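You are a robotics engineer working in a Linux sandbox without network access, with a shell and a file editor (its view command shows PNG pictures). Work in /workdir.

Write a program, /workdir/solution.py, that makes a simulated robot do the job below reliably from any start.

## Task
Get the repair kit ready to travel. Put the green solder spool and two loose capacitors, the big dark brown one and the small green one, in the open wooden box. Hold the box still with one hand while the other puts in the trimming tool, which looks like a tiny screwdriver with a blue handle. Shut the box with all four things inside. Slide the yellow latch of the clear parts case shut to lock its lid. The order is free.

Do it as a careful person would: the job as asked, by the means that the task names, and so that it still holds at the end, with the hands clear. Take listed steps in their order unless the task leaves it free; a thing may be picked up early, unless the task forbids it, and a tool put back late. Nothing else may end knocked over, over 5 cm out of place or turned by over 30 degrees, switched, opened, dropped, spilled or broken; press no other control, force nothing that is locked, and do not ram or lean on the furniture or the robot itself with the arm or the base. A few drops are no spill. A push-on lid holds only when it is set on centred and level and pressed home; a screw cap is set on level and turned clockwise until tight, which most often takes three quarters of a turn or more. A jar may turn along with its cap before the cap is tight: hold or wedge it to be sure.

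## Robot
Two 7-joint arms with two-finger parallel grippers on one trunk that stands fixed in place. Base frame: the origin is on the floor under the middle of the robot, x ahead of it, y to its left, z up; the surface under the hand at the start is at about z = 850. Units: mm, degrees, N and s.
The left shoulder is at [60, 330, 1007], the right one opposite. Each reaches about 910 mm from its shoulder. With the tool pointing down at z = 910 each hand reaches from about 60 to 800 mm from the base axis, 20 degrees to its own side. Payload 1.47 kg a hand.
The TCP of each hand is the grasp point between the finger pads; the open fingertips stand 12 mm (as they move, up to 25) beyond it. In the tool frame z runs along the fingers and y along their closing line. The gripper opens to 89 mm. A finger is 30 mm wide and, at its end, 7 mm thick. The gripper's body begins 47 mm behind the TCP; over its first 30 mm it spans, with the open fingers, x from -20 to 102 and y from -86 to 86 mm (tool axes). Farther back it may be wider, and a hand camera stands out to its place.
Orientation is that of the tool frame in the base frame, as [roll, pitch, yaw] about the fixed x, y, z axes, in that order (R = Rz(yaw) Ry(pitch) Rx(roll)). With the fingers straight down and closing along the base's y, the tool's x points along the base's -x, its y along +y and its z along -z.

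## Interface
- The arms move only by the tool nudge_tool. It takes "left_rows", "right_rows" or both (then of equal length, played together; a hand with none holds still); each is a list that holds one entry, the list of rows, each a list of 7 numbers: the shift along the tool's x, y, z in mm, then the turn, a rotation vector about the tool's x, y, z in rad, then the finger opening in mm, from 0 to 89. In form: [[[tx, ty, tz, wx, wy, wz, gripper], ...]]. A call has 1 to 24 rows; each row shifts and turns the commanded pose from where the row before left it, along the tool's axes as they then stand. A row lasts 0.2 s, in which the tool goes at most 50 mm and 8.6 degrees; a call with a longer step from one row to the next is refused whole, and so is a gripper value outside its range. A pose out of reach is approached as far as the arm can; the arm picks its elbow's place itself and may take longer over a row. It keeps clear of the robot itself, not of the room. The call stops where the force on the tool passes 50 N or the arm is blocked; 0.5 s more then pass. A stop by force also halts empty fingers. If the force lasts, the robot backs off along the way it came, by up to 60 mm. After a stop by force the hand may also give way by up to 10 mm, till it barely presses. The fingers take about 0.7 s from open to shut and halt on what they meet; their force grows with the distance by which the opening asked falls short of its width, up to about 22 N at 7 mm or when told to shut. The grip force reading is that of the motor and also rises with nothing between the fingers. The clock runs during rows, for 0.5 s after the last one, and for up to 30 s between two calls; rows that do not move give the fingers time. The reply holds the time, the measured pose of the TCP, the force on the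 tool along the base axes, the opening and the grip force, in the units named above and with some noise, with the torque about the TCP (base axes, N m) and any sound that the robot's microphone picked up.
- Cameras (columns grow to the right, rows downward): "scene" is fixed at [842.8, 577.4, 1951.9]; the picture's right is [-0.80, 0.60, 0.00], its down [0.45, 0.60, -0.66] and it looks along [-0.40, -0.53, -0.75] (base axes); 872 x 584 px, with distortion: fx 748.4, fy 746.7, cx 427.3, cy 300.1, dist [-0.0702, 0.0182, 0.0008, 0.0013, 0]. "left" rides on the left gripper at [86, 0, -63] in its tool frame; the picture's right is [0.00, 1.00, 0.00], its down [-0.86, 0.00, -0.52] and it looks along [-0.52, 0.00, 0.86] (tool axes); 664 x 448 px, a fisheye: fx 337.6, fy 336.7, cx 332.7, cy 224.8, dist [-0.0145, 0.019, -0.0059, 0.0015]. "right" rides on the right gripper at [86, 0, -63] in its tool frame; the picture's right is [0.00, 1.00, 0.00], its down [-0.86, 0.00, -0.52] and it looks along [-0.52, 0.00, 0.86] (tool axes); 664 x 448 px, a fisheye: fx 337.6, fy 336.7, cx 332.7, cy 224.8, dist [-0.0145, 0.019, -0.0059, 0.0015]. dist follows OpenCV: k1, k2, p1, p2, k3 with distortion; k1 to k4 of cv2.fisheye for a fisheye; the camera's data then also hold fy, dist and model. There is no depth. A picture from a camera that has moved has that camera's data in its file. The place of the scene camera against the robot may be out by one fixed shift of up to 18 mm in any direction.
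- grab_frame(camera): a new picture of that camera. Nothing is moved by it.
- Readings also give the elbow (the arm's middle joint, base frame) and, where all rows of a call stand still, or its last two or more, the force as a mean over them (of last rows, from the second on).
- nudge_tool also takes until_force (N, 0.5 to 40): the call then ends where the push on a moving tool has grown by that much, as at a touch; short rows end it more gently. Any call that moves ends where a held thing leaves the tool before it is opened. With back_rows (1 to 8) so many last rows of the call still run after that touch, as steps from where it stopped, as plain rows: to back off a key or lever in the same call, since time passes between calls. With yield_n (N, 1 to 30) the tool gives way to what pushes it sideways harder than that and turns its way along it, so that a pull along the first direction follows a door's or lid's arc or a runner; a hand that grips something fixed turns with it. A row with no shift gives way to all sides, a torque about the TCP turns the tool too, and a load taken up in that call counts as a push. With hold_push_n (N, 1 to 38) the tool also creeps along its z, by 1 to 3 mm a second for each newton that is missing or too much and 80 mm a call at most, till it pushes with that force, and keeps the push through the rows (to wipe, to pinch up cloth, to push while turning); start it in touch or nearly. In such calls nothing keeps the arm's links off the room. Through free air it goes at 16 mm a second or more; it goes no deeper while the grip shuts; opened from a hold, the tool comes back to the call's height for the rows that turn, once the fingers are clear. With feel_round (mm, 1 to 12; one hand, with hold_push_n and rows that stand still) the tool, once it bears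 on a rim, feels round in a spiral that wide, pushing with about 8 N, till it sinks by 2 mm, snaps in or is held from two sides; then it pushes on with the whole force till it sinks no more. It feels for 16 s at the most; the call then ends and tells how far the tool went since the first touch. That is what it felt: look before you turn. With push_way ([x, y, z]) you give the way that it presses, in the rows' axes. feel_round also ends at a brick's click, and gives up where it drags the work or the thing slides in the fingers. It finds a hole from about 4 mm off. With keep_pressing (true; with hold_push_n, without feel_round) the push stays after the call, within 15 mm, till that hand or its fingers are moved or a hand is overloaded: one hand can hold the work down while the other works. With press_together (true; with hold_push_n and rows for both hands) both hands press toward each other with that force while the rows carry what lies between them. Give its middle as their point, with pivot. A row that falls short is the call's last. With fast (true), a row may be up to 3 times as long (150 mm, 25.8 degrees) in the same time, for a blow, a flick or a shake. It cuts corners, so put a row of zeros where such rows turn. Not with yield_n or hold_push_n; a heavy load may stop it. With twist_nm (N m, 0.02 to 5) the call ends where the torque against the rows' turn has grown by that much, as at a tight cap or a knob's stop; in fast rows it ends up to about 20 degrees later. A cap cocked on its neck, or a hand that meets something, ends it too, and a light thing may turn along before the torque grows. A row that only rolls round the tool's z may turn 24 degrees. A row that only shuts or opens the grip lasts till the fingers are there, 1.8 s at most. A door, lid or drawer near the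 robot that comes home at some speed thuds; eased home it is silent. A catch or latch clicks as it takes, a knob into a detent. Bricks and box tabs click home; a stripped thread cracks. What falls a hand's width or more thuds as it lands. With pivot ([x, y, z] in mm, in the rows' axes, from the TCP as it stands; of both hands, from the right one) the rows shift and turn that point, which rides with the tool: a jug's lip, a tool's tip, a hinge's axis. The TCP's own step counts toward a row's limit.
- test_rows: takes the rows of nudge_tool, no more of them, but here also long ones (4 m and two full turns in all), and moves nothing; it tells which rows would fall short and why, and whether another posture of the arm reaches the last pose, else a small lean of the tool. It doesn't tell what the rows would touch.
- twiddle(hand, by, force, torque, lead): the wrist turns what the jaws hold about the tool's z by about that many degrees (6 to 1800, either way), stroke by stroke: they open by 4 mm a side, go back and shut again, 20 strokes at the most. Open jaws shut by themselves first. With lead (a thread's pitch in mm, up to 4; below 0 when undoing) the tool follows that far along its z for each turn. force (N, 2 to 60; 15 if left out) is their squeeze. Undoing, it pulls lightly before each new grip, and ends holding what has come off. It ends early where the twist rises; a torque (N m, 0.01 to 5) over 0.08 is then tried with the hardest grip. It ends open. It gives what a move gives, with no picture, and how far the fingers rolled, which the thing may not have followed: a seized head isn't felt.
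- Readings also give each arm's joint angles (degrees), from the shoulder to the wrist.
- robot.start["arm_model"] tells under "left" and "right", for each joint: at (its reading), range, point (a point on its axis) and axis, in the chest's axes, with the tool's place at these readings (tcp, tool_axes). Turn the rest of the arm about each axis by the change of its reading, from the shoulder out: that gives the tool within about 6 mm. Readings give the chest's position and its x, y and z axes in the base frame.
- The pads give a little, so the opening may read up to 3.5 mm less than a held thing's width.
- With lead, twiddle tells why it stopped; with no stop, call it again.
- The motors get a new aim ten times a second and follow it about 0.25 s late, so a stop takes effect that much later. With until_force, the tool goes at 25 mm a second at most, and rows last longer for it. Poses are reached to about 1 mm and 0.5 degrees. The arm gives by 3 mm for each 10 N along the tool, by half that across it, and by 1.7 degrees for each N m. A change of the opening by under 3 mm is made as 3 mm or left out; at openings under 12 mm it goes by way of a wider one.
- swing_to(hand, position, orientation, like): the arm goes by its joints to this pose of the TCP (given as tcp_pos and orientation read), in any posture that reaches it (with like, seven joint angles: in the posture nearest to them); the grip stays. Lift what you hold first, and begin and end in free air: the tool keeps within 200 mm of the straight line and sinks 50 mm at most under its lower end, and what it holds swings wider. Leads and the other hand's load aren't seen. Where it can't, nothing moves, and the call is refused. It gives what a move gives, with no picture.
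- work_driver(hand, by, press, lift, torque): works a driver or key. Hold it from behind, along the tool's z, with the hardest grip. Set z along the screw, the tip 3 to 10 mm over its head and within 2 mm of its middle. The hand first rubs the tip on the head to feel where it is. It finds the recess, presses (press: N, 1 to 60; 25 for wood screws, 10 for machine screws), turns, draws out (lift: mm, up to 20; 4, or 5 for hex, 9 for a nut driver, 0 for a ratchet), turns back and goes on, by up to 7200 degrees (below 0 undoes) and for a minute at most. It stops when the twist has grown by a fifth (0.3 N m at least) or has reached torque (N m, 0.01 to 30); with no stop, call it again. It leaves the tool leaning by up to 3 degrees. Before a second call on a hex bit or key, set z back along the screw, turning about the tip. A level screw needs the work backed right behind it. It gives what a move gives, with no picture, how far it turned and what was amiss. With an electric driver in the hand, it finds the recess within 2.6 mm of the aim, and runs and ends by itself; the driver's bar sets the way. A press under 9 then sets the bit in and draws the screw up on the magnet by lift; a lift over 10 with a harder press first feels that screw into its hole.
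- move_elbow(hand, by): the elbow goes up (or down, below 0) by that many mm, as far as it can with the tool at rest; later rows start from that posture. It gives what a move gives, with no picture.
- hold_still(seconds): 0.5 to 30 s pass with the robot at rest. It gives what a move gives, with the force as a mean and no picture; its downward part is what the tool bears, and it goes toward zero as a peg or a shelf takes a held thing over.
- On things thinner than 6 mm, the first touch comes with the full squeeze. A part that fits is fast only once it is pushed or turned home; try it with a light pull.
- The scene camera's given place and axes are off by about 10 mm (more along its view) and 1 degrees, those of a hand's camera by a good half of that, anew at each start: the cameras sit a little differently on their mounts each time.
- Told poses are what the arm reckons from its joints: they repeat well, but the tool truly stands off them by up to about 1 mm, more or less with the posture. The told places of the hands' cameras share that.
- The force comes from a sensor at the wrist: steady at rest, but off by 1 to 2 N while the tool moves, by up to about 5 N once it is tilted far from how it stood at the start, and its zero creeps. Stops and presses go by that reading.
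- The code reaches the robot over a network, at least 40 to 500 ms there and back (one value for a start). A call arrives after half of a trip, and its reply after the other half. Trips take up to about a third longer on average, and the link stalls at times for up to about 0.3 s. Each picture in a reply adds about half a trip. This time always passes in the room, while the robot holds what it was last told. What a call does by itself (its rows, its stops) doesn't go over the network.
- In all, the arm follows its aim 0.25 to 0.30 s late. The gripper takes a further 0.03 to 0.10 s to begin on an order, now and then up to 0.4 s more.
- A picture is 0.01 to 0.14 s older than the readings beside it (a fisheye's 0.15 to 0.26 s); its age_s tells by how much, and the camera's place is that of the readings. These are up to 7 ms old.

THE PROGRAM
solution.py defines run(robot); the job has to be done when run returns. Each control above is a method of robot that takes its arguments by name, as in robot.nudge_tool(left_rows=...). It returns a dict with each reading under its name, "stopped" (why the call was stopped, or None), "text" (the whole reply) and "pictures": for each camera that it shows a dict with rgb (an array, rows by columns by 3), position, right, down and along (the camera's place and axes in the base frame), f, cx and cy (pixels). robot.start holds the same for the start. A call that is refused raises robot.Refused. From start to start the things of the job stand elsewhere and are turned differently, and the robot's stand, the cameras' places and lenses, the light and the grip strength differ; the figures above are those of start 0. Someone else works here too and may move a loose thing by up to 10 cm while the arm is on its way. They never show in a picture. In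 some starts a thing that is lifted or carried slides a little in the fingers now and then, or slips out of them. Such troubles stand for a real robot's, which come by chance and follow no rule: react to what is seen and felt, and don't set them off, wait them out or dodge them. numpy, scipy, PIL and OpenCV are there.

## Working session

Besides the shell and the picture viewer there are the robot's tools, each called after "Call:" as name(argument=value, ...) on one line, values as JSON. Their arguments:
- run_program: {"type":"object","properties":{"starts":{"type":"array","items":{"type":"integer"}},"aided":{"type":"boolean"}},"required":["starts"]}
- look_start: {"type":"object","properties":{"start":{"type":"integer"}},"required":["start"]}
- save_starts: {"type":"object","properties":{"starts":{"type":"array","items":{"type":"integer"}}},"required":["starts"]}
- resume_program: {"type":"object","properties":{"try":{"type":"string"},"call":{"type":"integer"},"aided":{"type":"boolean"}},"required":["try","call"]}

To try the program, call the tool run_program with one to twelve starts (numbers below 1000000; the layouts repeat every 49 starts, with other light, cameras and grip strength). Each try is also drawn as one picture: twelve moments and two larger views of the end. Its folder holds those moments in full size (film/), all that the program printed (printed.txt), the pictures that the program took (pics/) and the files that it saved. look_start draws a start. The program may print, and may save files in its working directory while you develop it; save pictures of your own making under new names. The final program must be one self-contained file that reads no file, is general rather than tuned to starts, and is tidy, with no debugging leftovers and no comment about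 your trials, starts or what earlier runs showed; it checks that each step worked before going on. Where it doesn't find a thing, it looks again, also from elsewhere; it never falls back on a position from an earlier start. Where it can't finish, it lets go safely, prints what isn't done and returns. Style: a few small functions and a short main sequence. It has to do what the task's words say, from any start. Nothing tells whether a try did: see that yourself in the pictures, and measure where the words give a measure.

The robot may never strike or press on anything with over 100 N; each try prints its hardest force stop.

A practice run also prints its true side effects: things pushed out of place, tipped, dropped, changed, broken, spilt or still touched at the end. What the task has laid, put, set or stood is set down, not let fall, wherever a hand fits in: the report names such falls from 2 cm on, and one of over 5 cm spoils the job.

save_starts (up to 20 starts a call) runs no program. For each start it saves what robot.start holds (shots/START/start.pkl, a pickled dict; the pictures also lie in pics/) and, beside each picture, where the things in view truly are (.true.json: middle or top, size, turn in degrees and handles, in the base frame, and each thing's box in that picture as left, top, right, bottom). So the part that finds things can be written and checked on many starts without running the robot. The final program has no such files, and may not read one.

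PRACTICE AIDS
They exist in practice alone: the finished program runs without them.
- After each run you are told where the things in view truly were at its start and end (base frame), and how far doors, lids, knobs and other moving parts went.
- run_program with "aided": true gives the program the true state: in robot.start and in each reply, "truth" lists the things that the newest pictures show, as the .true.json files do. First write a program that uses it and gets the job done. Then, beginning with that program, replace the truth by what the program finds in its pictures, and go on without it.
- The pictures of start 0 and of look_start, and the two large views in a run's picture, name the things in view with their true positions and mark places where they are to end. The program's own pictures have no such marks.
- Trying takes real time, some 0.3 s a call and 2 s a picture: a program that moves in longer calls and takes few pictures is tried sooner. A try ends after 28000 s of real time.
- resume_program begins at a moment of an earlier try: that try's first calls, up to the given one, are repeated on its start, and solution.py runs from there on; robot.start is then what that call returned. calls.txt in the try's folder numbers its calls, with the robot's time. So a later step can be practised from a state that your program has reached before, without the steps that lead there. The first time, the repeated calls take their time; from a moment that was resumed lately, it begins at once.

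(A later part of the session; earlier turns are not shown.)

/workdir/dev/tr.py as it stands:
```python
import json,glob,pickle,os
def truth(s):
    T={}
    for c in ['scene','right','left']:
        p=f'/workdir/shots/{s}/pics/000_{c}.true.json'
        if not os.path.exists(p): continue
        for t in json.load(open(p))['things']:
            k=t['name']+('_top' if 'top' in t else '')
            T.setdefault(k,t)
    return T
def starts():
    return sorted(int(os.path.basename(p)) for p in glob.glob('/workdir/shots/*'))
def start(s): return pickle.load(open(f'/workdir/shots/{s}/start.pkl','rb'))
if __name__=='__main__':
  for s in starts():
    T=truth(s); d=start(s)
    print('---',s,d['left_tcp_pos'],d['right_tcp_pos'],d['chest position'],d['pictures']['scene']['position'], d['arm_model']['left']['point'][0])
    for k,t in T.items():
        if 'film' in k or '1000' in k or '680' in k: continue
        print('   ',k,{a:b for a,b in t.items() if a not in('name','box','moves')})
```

```bash
cd /workdir; cat > dev/tab.py <<'E'
from tr import *
for s in starts():
    T=truth(s)
    f=lambda k:(('%4d %4d %4d'%(*T[k]['centre'][:2],T[k]['yaw']))+(' t%d'%T[k]['tilt'] if T[k]['tilt'] else '')) if k in T else '   --   '
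    print('%2d'%s,'box',f('wooden box'),'lid',T['wooden box lid']['now'],'| sp',f('solder spool'),'| big',f('4700 microfarad radial capacitor'),'| sm',f('470 microfarad 50 volt radial capacitor'),'| tool',f('trimming tool'),'| latch',T['case latch']['centre'] if 'case latch' in T else None, T.get('case latch',{}).get('now'), [k for k in T if not any(a in k for a in ['box','spool','capac','trimm','latch'])])
E
cd dev; python3 tab.py
python3 - <<'E'
from tr import *
import numpy as np, cv2
S=starts()
for n in range(0,len(S),12):
    ims=[]
    for s in S[n:n+12]:
        im=cv2.resize(start(s)['pictures']['scene']['rgb'],(582,390),interpolation=cv2.INTER_AREA)[...,::-1].copy()
        cv2.putText(im,str(s),(5,25),0,0.9,(0,0,255),2); ims.append(im)
    while len(ims)<12: ims.append(np.zeros_like(ims[0]))
    cv2.imwrite(f'/tmp/sc{n}.png',np.vstack([np.hstack(ims[i:i+3]) for i in range(0,12,3)]))
E
```

```text
 0 box  327  164  118 lid 105.0 | sp  502 -281  -26 | big  347 -290  -46 | sm  385  -97  144 | tool  293 -282 -109 | latch [674.0, -299.0, 907.0] 0.0 ['empty label core']
 1 box  306   64  -48 t180 lid -0.0 | sp  385   33 -108 | big  311  -85   22 | sm  233   26  -49 | tool  462 -188  -35 | latch [624.0, -199.0, 907.0] 0.0 []
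 2 box  251  193  137 lid 105.0 | sp  231  -98  161 | big  204   70  -71 | sm  261 -205  104 | tool  291   29   74 | latch [574.0, -249.0, 907.0] 0.0 []
 3 box  343  208    8 lid 105.0 | sp  377   29  -87 | big  435 -274  -26 | sm  502 -254   45 | tool  486 -198   24 | latch [674.0, -249.0, 907.0] 0.0 ['empty label core']
 4 box  224   83   40 lid 105.0 | sp  327  -85  -69 | big  348   91  115 | sm  190 -352  133 | tool  277 -243  148 | latch [574.0, -249.0, 907.0] 0.0 ['empty label core']
 5 box  306   13  -13 lid 105.0 | sp  317 -132  -15 | big  271  138 -110 | sm  277 -282 -170 | tool  430 -362 -127 | latch [624.0, -249.0, 907.0] 0.0 []
 6 box  355  106  119 lid 105.0 | sp  402  -17 -106 | big  332 -187 -108 | sm  362 -125  124 | tool  388 -256  174 | latch [624.0, -249.0, 907.0] 0.0 []
 7 box  353   33   58 lid 105.0 | sp  406 -175  110 | big  424 -110  -77 | sm  245 -382   13 | tool  344 -269  -24 | latch [624.0, -299.0, 907.0] 0.0 []
 8 box  340  178   67 lid 105.0 | sp  356   53   89 | big  272   32   -7 | sm  263 -385   14 | tool  428 -331  -90 | latch [624.0, -299.0, 907.0] 0.0 []
 9 box  393   18 -168 lid 105.0 | sp  453 -161   82 | big  350 -166   -1 | sm  496 -301  -76 | tool  378 -294  116 | latch [674.0, -299.0, 907.0] 0.0 []
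10 box  388  208   28 lid 105.0 | sp  340 -114  -78 | big  247  -97   67 | sm  236 -219  -54 | tool  404 -271   35 | latch [624.0, -249.0, 907.0] 0.0 []
12 box  271  175  171 lid 105.0 | sp  259   34  149 | big  226 -235 -166 | sm  331   14  113 | tool  367 -228   71 | latch [574.0, -249.0, 907.0] 0.0 []
13 box  339  173  161 lid 105.0 | sp  298  -33 -170 | big  221  -51   93 | sm  345 -262  132 | tool  387 -166   50 | latch [574.0, -199.0, 907.0] 0.0 []
14 box  327  221  -72 lid 105.0 | sp  328 -191  151 | big  193   89   42 | sm  350  -63   22 | tool  181  -24  -73 | latch [574.0, -199.0, 907.0] 0.0 []
15 box  348  196  136 lid 105.0 | sp  357   49  -85 | big  282  -39   55 | sm  415 -262 -126 | tool  434 -360  -60 | latch [624.0, -199.0, 907.0] 0.0 []
16 box  298   89  153 lid 105.0 | sp  385 -144  139 | big  376 -209  166 | sm  235 -228  132 | tool  330 -217  -89 | latch [624.0, -249.0, 907.0] 0.0 ['empty label core']
17 box  379  375 -120 lid 105.0 | sp  449  -66   78 | big  389   44  147 | sm  403  -29   88 | tool  341 -217   95 | latch [674.0, -199.0, 907.0] 0.0 []
18 box  385  123  -51 lid 105.0 | sp  449  -21 -163 | big  345  -60 -101 | sm  461 -227    4 | tool  337 -279   68 | latch [674.0, -199.0, 907.0] 0.0 ['empty label core']
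19 box  494  138 -113 lid 105.0 | sp  460 -220   -8 | big  298  -43  144 | sm  410 -312  -63 | tool  383 -161  -82 | latch [674.0, -249.0, 907.0] 0.0 ['empty label core']
20 box  328  135  -81 lid 105.0 | sp  437    7    5 | big  273  -47  115 | sm  400  -98  -42 | tool  280 -189   94 | latch [674.0, -249.0, 907.0] 0.0 ['empty label core']
21 box  358  332  -88 lid 105.0 | sp  236   16  118 | big  303 -275  137 | sm  242 -355   68 | tool  350 -147   47 | latch [624.0, -249.0, 907.0] 0.0 []
22 box  418  234  167 lid 105.0 | sp  348  -48  152 | big  411   86  179 | sm  230 -369   80 | tool  324 -229  -36 | latch [624.0, -249.0, 907.0] 0.0 []
23 box  424    1  174 lid 105.0 | sp  289  123  -95 | big  295   12   56 | sm  339 -194  112 | tool  300 -325  120 | latch [674.0, -199.0, 907.0] 0.0 ['empty label core']
24 box  432  249  110 lid 105.0 | sp  356 -163 -115 | big  362  -30  -54 | sm  297   49  165 | tool  272 -200   90 | latch [674.0, -199.0, 907.0] 0.0 ['empty label core']
25 box  337  211  129 lid 105.0 | sp  414  -91  -17 | big  250   82 -104 | sm  405 -191   -3 | tool  242 -323  -95 | latch [624.0, -299.0, 907.0] 0.0 []
26 box  394  186   42 lid 105.0 | sp  405  -90 -162 | big  389 -155  146 | sm  441 -292 -137 | tool  451 -201   70 | latch [624.0, -299.0, 907.0] 0.0 []
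27 box  264   73  116 lid 105.0 | sp  355  -81    3 | big  402   82  -90 | sm  270 -229 -137 | tool  215  -66  -60 | latch [574.0, -249.0, 907.0] 0.0 ['empty label core']
28 box  256  178  148 lid 105.0 | sp  346 -115  107 | big  330  -50   29 | sm  240 -249   -7 | tool  402 -171    5 | latch [574.0, -249.0, 907.0] 0.0 []
29 box  422  202  -86 lid 105.0 | sp  254 -226  -83 | big  349 -129  -26 | sm  419 -158  -69 | tool  352 -185   24 | latch [624.0, -249.0, 907.0] 0.0 []
```

View /tmp/sc0.png

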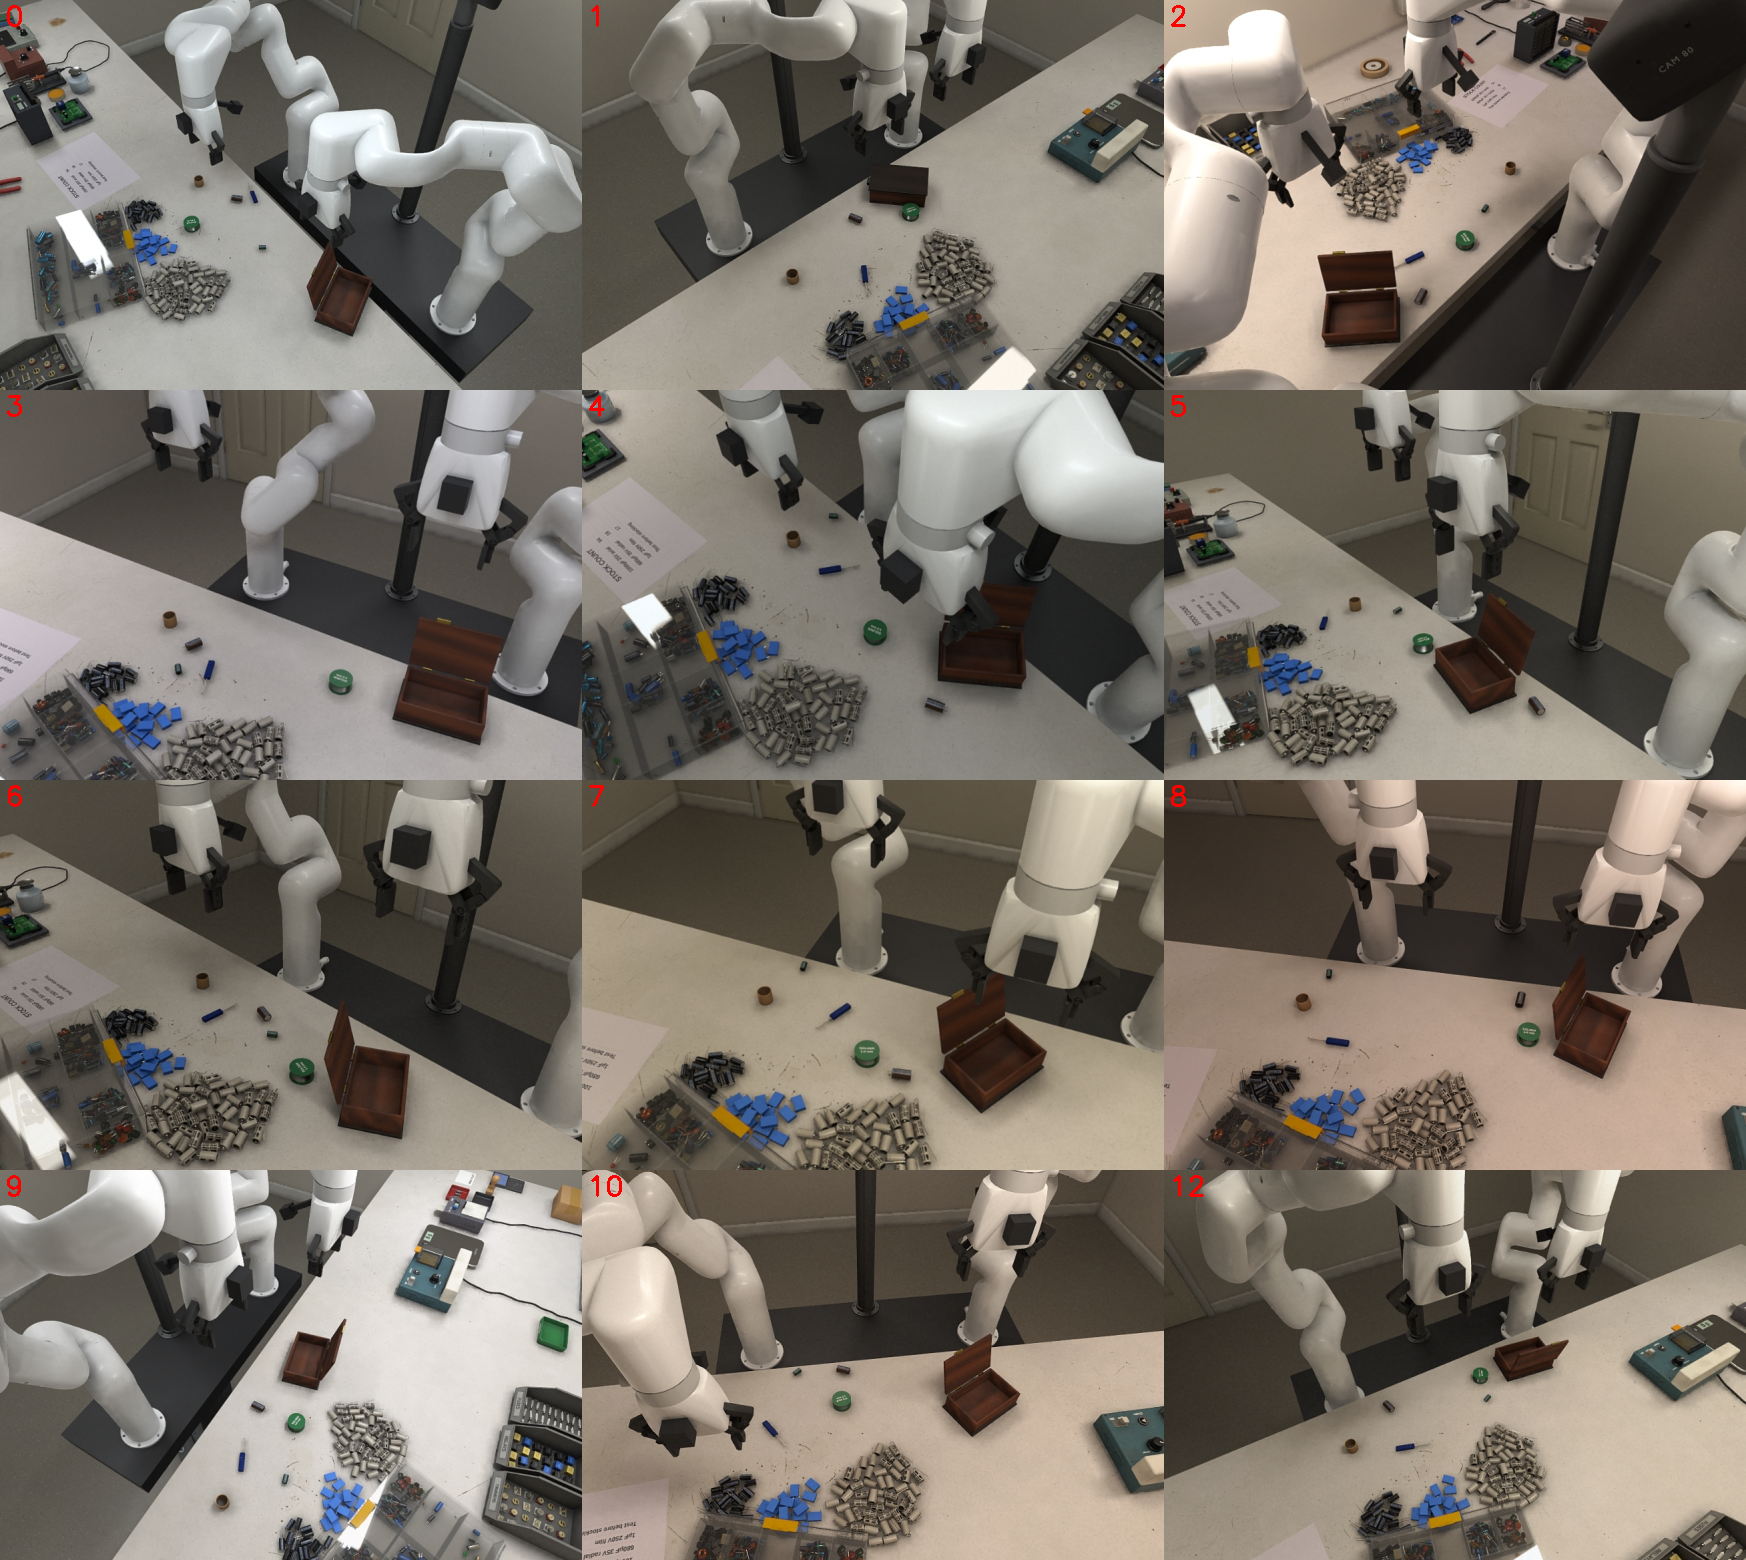

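View /tmp/sc12.png

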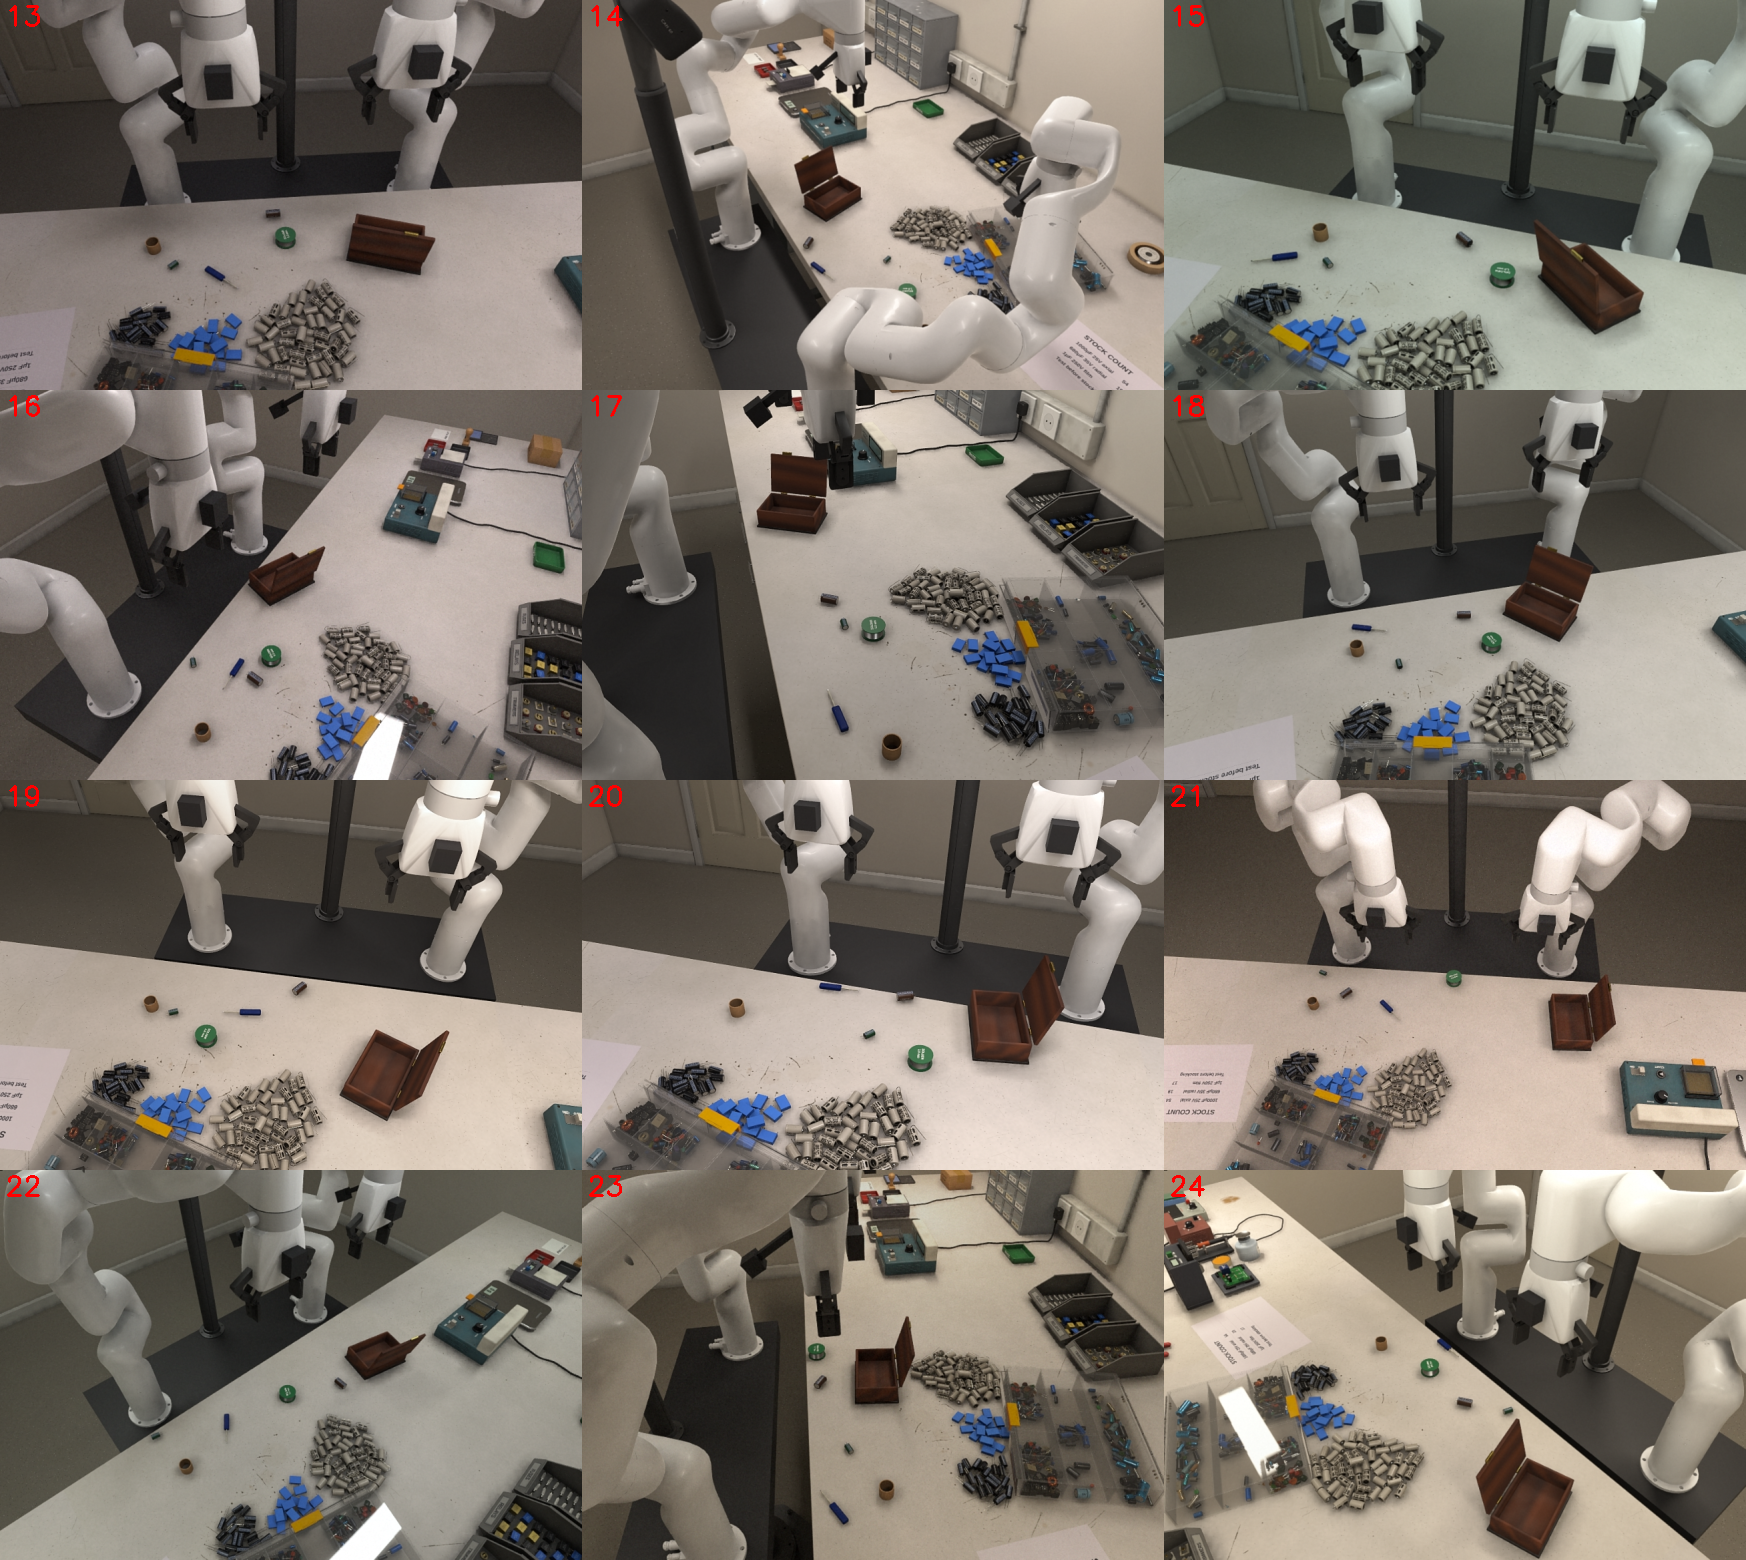

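Call:
look_start(start=1)

```text
time_s: 0.0
left_tcp_pos: [351.3, 172.9, 1164.8]
left_orientation: [180.0, 0.0, 180.0]
left_contact_force: [0.0, 0.0, 0.0]
left_moment: [0.0, 0.0, 0.0]
left_width: 88.8
left_gripper_force: 0.0
left_joint angles: [49.6, -26.2, -14.7, 108.2, -6.5, 97.2, -144.5]
left_elbow: [16.1, 402.0, 1292.0]
right_tcp_pos: [382.4, -83.4, 1173.3]
right_orientation: [179.9, 0.0, 179.9]
right_contact_force: [0.0, 0.0, 0.0]
right_moment: [0.0, 0.0, 0.0]
right_width: 88.8
right_gripper_force: 0.0
right_joint angles: [40.2, -10.5, -2.5, 94.1, -0.3, 96.4, -142.2]
right_elbow: [60.1, -333.0, 1304.9]
chest position: [-0.2, 0.1, 1007.1]
chest axes: [[1.0, -0.0002, 0.0], [0.0002, 1.0, 0.0], [0.0, 0.0, 1.0]]
pictures: runs/003_start1/pics/000_scene.png, runs/003_start1/pics/000_right.png, runs/003_start1/pics/000_left.png
```

```bash
cd /workdir/dev; python3 - <<'E'
from tr import *
import numpy as np, cv2
ims=[]
for s in [1,2,9,13]:
    d=start(s)
    ims.append(np.hstack([d['pictures'][c]['rgb'][...,::-1] for c in ['right','left']]))
    print(s,{c:{k:v for k,v in d['pictures'][c].items() if k in('f','fy','cx','cy','dist')} for c in ['right','left','scene']})
cv2.imwrite('/tmp/a.png',np.vstack(ims))
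for s in starts():
    d=start(s); p=d['pictures']['right']
    print(s, np.round(p['position']-np.array(d['right_tcp_pos']),1), p['along'], p['rgb'].shape, p['f'], d['right_orientation'], d['left_orientation'], d['right_joint angles'], d['left_joint angles'])
E
```

```text
1 {'right': {'f': 337.6, 'cx': 332.7, 'cy': 224.8, 'fy': 336.7, 'dist': array([-0.0145,  0.019 , -0.0059,  0.0015])}, 'left': {'f': 337.6, 'cx': 332.7, 'cy': 224.8, 'fy': 336.7, 'dist': array([-0.0145,  0.019 , -0.0059,  0.0015])}, 'scene': {'f': 748.4, 'cx': 427.3, 'cy': 300.1, 'fy': 746.7, 'dist': array([-0.0702,  0.0182,  0.0008,  0.0013,  0.    ])}}
2 {'right': {'f': 337.6, 'cx': 332.7, 'cy': 224.8, 'fy': 336.7, 'dist': array([-0.0145,  0.019 , -0.0059,  0.0015])}, 'left': {'f': 337.6, 'cx': 332.7, 'cy': 224.8, 'fy': 336.7, 'dist': array([-0.0145,  0.019 , -0.0059,  0.0015])}, 'scene': {'f': 648.6, 'cx': 427.3, 'cy': 300.1, 'fy': 647.2, 'dist': array([-0.0702,  0.0182,  0.0008,  0.0013,  0.    ])}}
9 {'right': {'f': 337.6, 'cx': 332.7, 'cy': 224.8, 'fy': 336.7, 'dist': array([-0.0145,  0.019 , -0.0059,  0.0015])}, 'left': {'f': 337.6, 'cx': 332.7, 'cy': 224.8, 'fy': 336.7, 'dist': array([-0.0145,  0.019 , -0.0059,  0.0015])}, 'scene': {'f': 543.1, 'cx': 427.3, 'cy': 300.1, 'fy': 541.9, 'dist': array([-0.0702,  0.0182,  0.0008,  0.0013,  0.    ])}}
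13 {'right': {'f': 337.6, 'cx': 332.7, 'cy': 224.8, 'fy': 336.7, 'dist': array([-0.0145,  0.019 , -0.0059,  0.0015])}, 'left': {'f': 337.6, 'cx': 332.7, 'cy': 224.8, 'fy': 336.7, 'dist': array([-0.0145,  0.019 , -0.0059,  0.0015])}, 'scene': {'f': 643.0, 'cx': 427.3, 'cy': 300.1, 'fy': 641.5, 'dist': array([-0.0702,  0.0182,  0.0008,  0.0013,  0.    ])}}
0 [-86.3   1.   62.9] [ 5.160e-01  5.000e-04 -8.565e-01] (448, 664, 3) 337.6 [-180.0, 0.0, -180.0] [180.0, 0.0, 180.0] [94.5, -41.5, -53.0, 104.7, -32.6, 101.2, -137.5] [55.1, -16.3, -16.0, 104.4, -4.4, 91.3, -140.4]
1 [-85.3   0.8  63.2] [ 5.155e-01  6.000e-04 -8.568e-01] (448, 664, 3) 337.6 [179.9, 0.0, 179.9] [180.0, 0.0, 180.0] [40.2, -10.5, -2.5, 94.1, -0.3, 96.4, -142.2] [49.6, -26.2, -14.7, 108.2, -6.5, 97.2, -144.5]
2 [-86.9   0.6  63.1] [ 5.172e-01 -1.000e-04 -8.559e-01] (448, 664, 3) 337.6 [-180.0, 0.0, 179.9] [-180.0, 0.0, -179.9] [59.6, -21.0, -20.5, 102.8, -7.3, 96.9, -140.5] [68.0, -26.6, -26.5, 106.7, -11.6, 97.3, -137.4]
3 [-85.    0.4  63.2] [ 5.183e-01 -2.000e-04 -8.553e-01] (448, 664, 3) 337.6 [-179.9, 0.1, -180.0] [179.8, 0.0, 179.9] [-61.2, -45.9, 29.3, 109.4, 22.1, 111.0, 148.4] [52.1, -21.9, -15.6, 101.0, -5.9, 100.2, -143.5]
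4 [-86.8   0.9  63.1] [ 5.190e-01 -2.000e-04 -8.548e-01] (448, 664, 3) 337.6 [180.0, 0.0, -180.0] [-180.0, 0.0, -180.0] [75.6, -47.6, -37.8, 116.8, -27.6, 102.5, -138.5] [28.6, -3.2, 11.2, 81.4, 0.6, 101.9, -140.1]
5 [-84.9   0.2  63.1] [ 0.517  -0.0011 -0.856 ] (448, 664, 3) 337.6 [-180.0, 0.0, -179.9] [180.0, 0.0, 180.0] [65.9, -42.9, -22.8, 108.1, -16.5, 111.6, -137.4] [35.8, -9.7, 2.2, 95.1, 0.3, 94.5, -142.0]
6 [-85.6  -0.8  63.4] [ 5.184e-01  5.000e-04 -8.552e-01] (448, 664, 3) 337.6 [180.0, 0.0, -180.0] [-179.9, 0.1, 179.9] [96.0, -34.4, -54.4, 101.0, -27.7, 99.6, -138.0] [67.2, -18.9, -25.9, 94.7, -8.3, 102.2, -139.3]
7 [-86.6  -1.2  62.8] [ 0.5197  0.0027 -0.8543] (448, 664, 3) 337.6 [179.9, 0.1, -179.9] [-179.9, 0.0, -180.0] [66.9, -42.4, -24.0, 110.5, -16.8, 108.3, -136.9] [31.4, 4.5, 4.4, 84.0, -0.3, 91.4, -144.3]
8 [-86.6   1.   63.1] [ 0.5187 -0.0028 -0.855 ] (448, 664, 3) 337.6 [-180.0, 0.0, 179.9] [180.0, 0.0, -180.0] [63.9, -33.6, -24.3, 113.8, -13.3, 97.2, -138.3] [56.2, -20.5, -17.9, 108.5, -6.2, 91.0, -140.7]
9 [-86.8  -0.2  63.7] [ 5.161e-01 -1.000e-04 -8.565e-01] (448, 664, 3) 337.6 [180.0, -0.1, -179.9] [180.0, -0.1, 179.9] [69.3, -32.6, -25.7, 98.6, -14.4, 110.8, -138.0] [36.4, -10.9, 0.8, 95.4, 0.2, 95.6, -142.9]
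10 [-85.6   1.   62.9] [ 5.186e-01 -1.000e-04 -8.550e-01] (448, 664, 3) 337.6 [180.0, 0.1, 179.9] [-180.0, 0.0, 180.0] [106.2, -30.0, -83.8, 91.2, -29.9, 92.0, -157.8] [62.8, -17.7, -23.1, 88.6, -7.2, 107.5, -141.6]
12 [-87.5   0.   63.2] [ 5.174e-01 -7.000e-04 -8.558e-01] (448, 664, 3) 337.6 [180.0, 0.0, 180.0] [-180.0, 0.0, -180.0] [62.5, -16.2, -22.9, 88.4, -6.5, 106.6, -141.4] [52.9, -25.5, -16.7, 106.7, -7.2, 97.8, -143.2]
13 [-85.5   0.6  63.1] [ 0.5172 -0.0026 -0.8559] (448, 664, 3) 337.6 [180.0, 0.0, -180.0] [-180.0, 0.0, 180.0] [55.2, -16.3, -16.8, 95.9, -4.7, 99.7, -141.7] [66.0, -17.9, -25.1, 93.3, -7.7, 102.9, -139.7]
14 [-86.4  -0.9  63.3] [ 0.5184  0.     -0.8551] (448, 664, 3) 337.6 [180.0, 0.1, 180.0] [-179.8, 0.0, 180.0] [-60.4, 61.6, 116.3, 87.5, -59.9, 114.2, -139.5] [86.7, -36.7, -43.4, 101.1, -25.1, 105.7, -137.7]
15 [-87.4  -0.5  63. ] [ 5.180e-01  1.000e-04 -8.554e-01] (448, 664, 3) 337.6 [-180.0, 0.0, 180.0] [-180.0, 0.0, 179.9] [65.7, -20.9, -24.8, 97.4, -8.8, 101.6, -139.4] [67.2, -23.8, -25.9, 104.5, -10.2, 97.0, -138.0]
16 [-88.3  -0.3  62.2] [ 0.5173  0.0023 -0.8558] (448, 664, 3) 337.6 [-180.0, 0.0, 180.0] [180.0, 0.1, -180.0] [67.2, -42.4, -24.5, 112.4, -16.9, 106.6, -136.3] [35.9, -7.3, 1.0, 82.6, 0.1, 104.7, -143.1]
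17 [-87.6  -0.3  62.8] [ 0.5206 -0.0022 -0.8538] (448, 664, 3) 337.6 [-179.9, 0.2, 180.0] [-180.0, 0.0, -180.0] [36.2, -6.7, 2.6, 87.5, 0.1, 99.1, -141.2] [84.9, -45.3, -38.4, 103.1, -28.5, 112.5, -136.0]
18 [-86.6   0.9  63.1] [ 5.178e-01 -2.000e-04 -8.555e-01] (448, 664, 3) 337.6 [-180.0, 0.0, 180.0] [-180.0, 0.1, -180.0] [63.0, -35.4, -23.7, 114.8, -13.6, 98.0, -138.6] [51.8, -15.1, -14.0, 94.6, -3.7, 99.9, -142.4]
19 [-85.2   0.2  63.1] [ 0.5172 -0.002  -0.8559] (448, 664, 3) 337.6 [-179.9, 0.0, 179.9] [-180.0, 0.0, 180.0] [69.6, -31.7, -26.2, 99.3, -14.2, 109.2, -137.7] [49.9, -17.2, -13.5, 93.9, -4.1, 102.8, -143.9]
20 [-85.4   0.2  63.1] [ 5.163e-01 -2.000e-04 -8.564e-01] (448, 664, 3) 337.6 [-179.9, 0.0, 179.9] [-179.9, 0.0, 180.0] [67.4, -34.4, -26.1, 112.6, -14.6, 98.7, -136.8] [59.1, -22.7, -20.5, 103.5, -7.7, 97.8, -140.9]
21 [-85.9  -0.8  63.3] [ 5.159e-01  1.000e-04 -8.566e-01] (448, 664, 3) 337.6 [180.0, 0.0, 179.9] [-180.0, 0.0, 180.0] [54.6, -14.6, -16.2, 93.0, -4.1, 101.0, -141.9] [58.9, -35.5, -21.3, 113.9, -12.4, 99.5, -140.8]
22 [-86.1   1.2  63.1] [ 5.168e-01 -1.000e-04 -8.561e-01] (448, 664, 3) 337.6 [180.0, 0.0, 179.9] [180.0, 0.0, 179.9] [46.1, -11.0, -9.5, 85.7, -1.9, 105.1, -143.5] [68.5, -32.5, -25.8, 103.9, -14.1, 105.5, -137.6]
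23 [-87.4   0.4  63.3] [ 0.5169  0.     -0.856 ] (448, 664, 3) 337.6 [-180.0, 0.0, 180.0] [180.0, 0.0, 180.0] [68.6, -36.1, -25.1, 103.6, -15.3, 109.2, -137.3] [33.7, -6.9, 2.7, 81.1, 0.4, 105.9, -143.5]
24 [-85.6   0.8  63.3] [ 0.5155 -0.0023 -0.8568] (448, 664, 3) 337.6 [-179.9, -0.1, 179.9] [-180.0, 0.0, -180.0] [60.3, -21.7, -21.1, 108.8, -7.6, 91.7, -139.5] [55.0, -25.9, -18.2, 113.8, -7.8, 91.0, -141.6]
25 [-86.9   0.6  62.9] [ 5.171e-01  4.000e-04 -8.559e-01] (448, 664, 3) 337.6 [-180.0, 0.0, 180.0] [180.0, 0.1, 179.9] [71.0, -22.8, -28.1, 91.4, -11.1, 108.6, -138.8] [49.6, -20.2, -13.2, 103.6, -4.6, 96.0, -143.4]
26 [-85.8   0.8  63.4] [ 5.168e-01 -6.000e-04 -8.562e-01] (448, 664, 3) 337.6 [180.0, 0.0, 180.0] [180.0, 0.0, -180.0] [70.1, -30.0, -26.9, 100.5, -13.6, 106.2, -137.5] [67.5, -21.3, -26.0, 102.3, -9.2, 97.0, -138.0]
27 [-85.8  -1.6  62.7] [ 0.5204  0.0036 -0.8539] (448, 664, 3) 337.6 [179.8, 0.2, -179.9] [180.0, 0.1, 179.8] [68.6, -37.9, -26.3, 113.6, -16.1, 100.6, -135.9] [69.6, -22.6, -27.3, 104.2, -10.3, 95.9, -137.1]
28 [-86.2   0.8  63. ] [ 5.168e-01  2.000e-04 -8.562e-01] (448, 664, 3) 337.6 [180.0, 0.0, 180.0] [-180.0, 0.0, 180.0] [61.2, -23.7, -21.9, 109.6, -8.6, 92.5, -139.5] [52.7, -19.1, -15.2, 103.1, -4.9, 95.4, -142.1]
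29 [-86.8  -0.6  63.2] [ 0.5168 -0.0016 -0.8562] (448, 664, 3) 337.6 [-179.9, 0.0, -180.0] [180.0, 0.0, 179.9] [66.3, -25.3, -25.2, 103.1, -10.7, 100.0, -138.6] [49.7, -17.7, -12.7, 100.0, -3.9, 97.2, -143.0]
```

View /tmp/a.png

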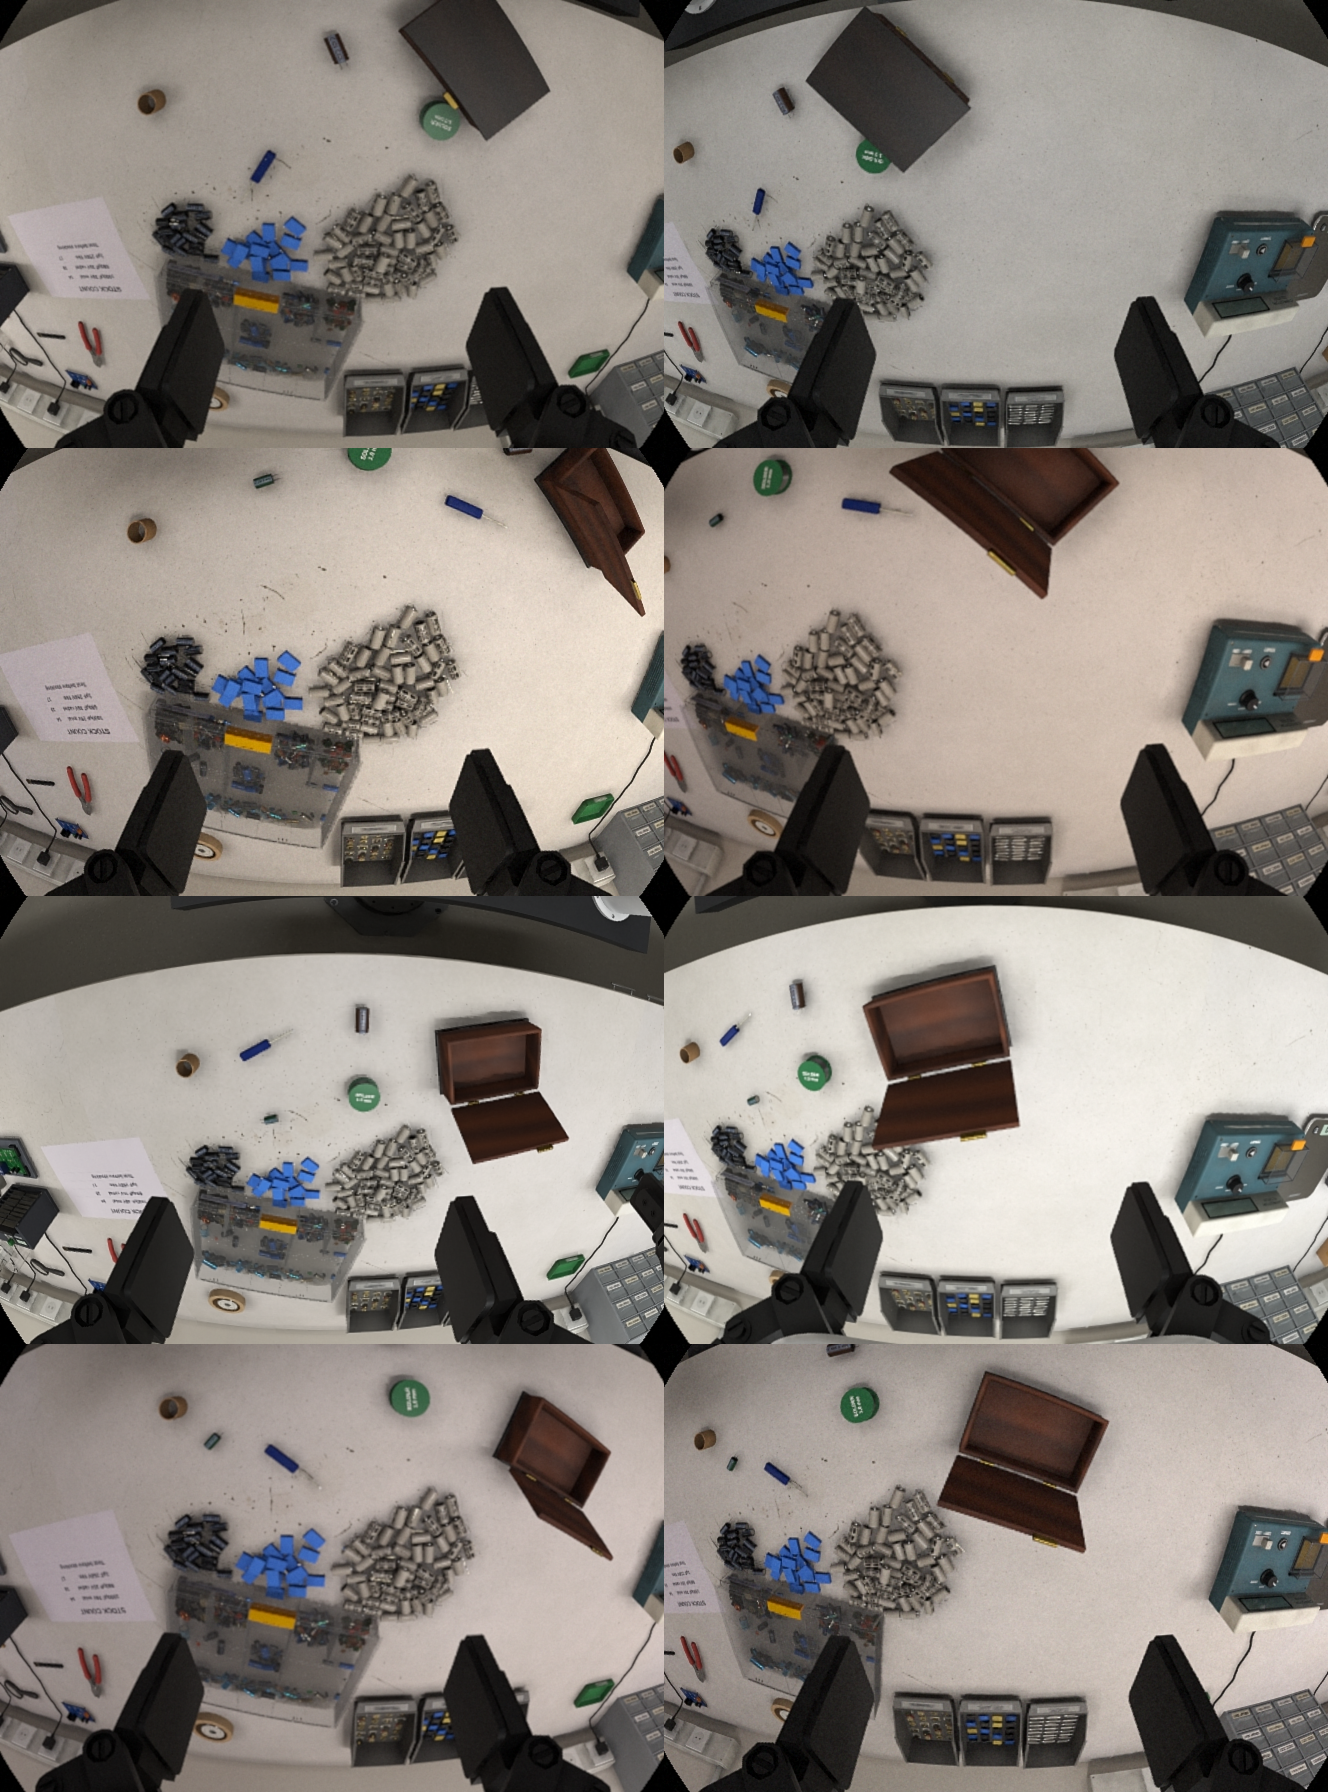

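```bash
cd /workdir; cat > dev/head.py <<'E'
import numpy as np, time, pickle
from scipy.spatial.transform import Rotation as Rot
class Bot:
    def __init__(s, robot):
        s.r=robot; s.last=robot.start; s.w={h:robot.start[h+'_width'] for h in('left','right')}; s.log=[]
    def pose(s,h):
        return np.array(s.last[h+'_tcp_pos'],float), Rot.from_euler('xyz',s.last[h+'_orientation'],degrees=True).as_matrix()
    def note(s,rep,tag,h=None):
        if 'left_tcp_pos' in rep: s.last=rep
        s.log.append((tag,rep))
        if h: print(tag,h,'t',rep.get('time_s'),rep.get(h+'_tcp_pos'),rep.get(h+'_orientation'),'F',rep.get(h+'_contact_force'),'w',rep.get(h+'_width'),rep.get(h+'_gripper_force'),'q',rep.get(h+'_joint angles'),rep.get('stopped'),list(rep.get('pictures',{})), [ (k,v) for k,v in rep.items() if 'sound' in k or 'hear' in k])
        return rep
    def rows(s,h,way,w=None,step=45,turn=8):
        p,R=s.pose(h); rows=[]
        if w is not None: s.w[h]=w
        for q,Q in way:
            q=np.array(q,float)
            rv=Rot.from_matrix(R.T@Q).as_rotvec()
            n=int(max(1,np.ceil(np.linalg.norm(q-p)/step),np.ceil(np.degrees(np.linalg.norm(rv))/turn)))
            for i in range(n):
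                rows.append([*map(float,R.T@(q-p)/n),*map(float,rv/n),float(s.w[h])]); R=R@Rot.from_rotvec(rv/n).as_matrix()
            p=q
        return rows
    def go(s,h,p,R=None,w=None,step=45,turn=8,tag='go',**k):
        return s.path(h,[(p,s.pose(h)[1] if R is None else R)],w,step,turn,tag,**k)
    def path(s,h,way,w=None,step=45,turn=8,tag='go',**k):
        rows=s.rows(h,way,w,step,turn)
        for i in range(0,len(rows),24):
            t=time.time()
            rep=s.note(s.r.nudge_tool(**{h+'_rows':[rows[i:i+24]]},**k),tag,h)
            if rep['stopped']: break
        return rep
    def grip(s,h,w):
        s.w[h]=w
        return s.note(s.r.nudge_tool(**{h+'_rows':[[[0,0,0,0,0,0,w]]]}),'grip',h)
    def look(s,c,tag='look'):
        return s.note(s.r.grab_frame(camera=c),tag)
    def save(s): pickle.dump(s.log,open('log.pkl','wb'))
def down(yaw,tilt=0,roll=0):
    """yaw: heading of the way the camera looks (tool -x)."""
    return (Rot.from_euler('z',yaw,degrees=True)*Rot.from_euler('y',180,degrees=True)*Rot.from_euler('y',tilt,degrees=True)*Rot.from_euler('x',roll,degrees=True)).as_matrix()
def things(rep):
    T={}
    for t in rep.get('truth',[]): T.setdefault(t['name']+('_top' if 'top' in t else ''),t)
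    return T
E
cat dev/head.py > solution.py; cat >> solution.py <<'E'
def run(robot):
    import os
    print(os.getcwd())
    b=Bot(robot); T=things(robot.start)
    print([k for k in robot.start])
    t=time.time(); rep=b.go('right',[600,-280,990],down(-14.5),w=89); print('real',time.time()-t)
    print(rep['text'])
    t=time.time(); rep=b.look('right'); print('real',time.time()-t); print(rep['text'], list(rep))
    b.go('right',[680,-300,950],down(-14.5)); b.look('right')
    b.go('right',[660,-300,950],down(-14.5,-15)); b.look('right')
    b.go('right',[660,-340,960],down(60)); b.look('right')
    b.go('right',[502,-281,920],down(0)); b.look('right')
    b.go('right',[347,-290,920],down(-46),w=50); b.look('right')
    b.go('right',[293,-282,920],down(71),w=40); b.look('right')
    b.go('right',[385,-97,920],down(0),w=30); b.look('right')
    b.go('right',[385,-297,1100],down(0),w=89)
    b.go('left',[330,160,1040],down(-62)); b.look('left')
    b.go('left',[330,160,1040],down(0)); b.look('left')
    t=time.time(); rep=robot.test_rows(left_rows=[[[0,0,0,0,0,3.0,89],[0,0,0,0,0,3.0,89],[-900,0,0,0,0,0,89]]]); print('real',time.time()-t); print(rep)
    t=time.time(); rep=robot.swing_to(hand='left',position=[330,200,1100],orientation=[180,0,90]); print('real',time.time()-t); b.note(rep,'swing','left'); print(rep['text'])
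    b.look('scene')
    b.save()
E
```

```text
(no output)
```

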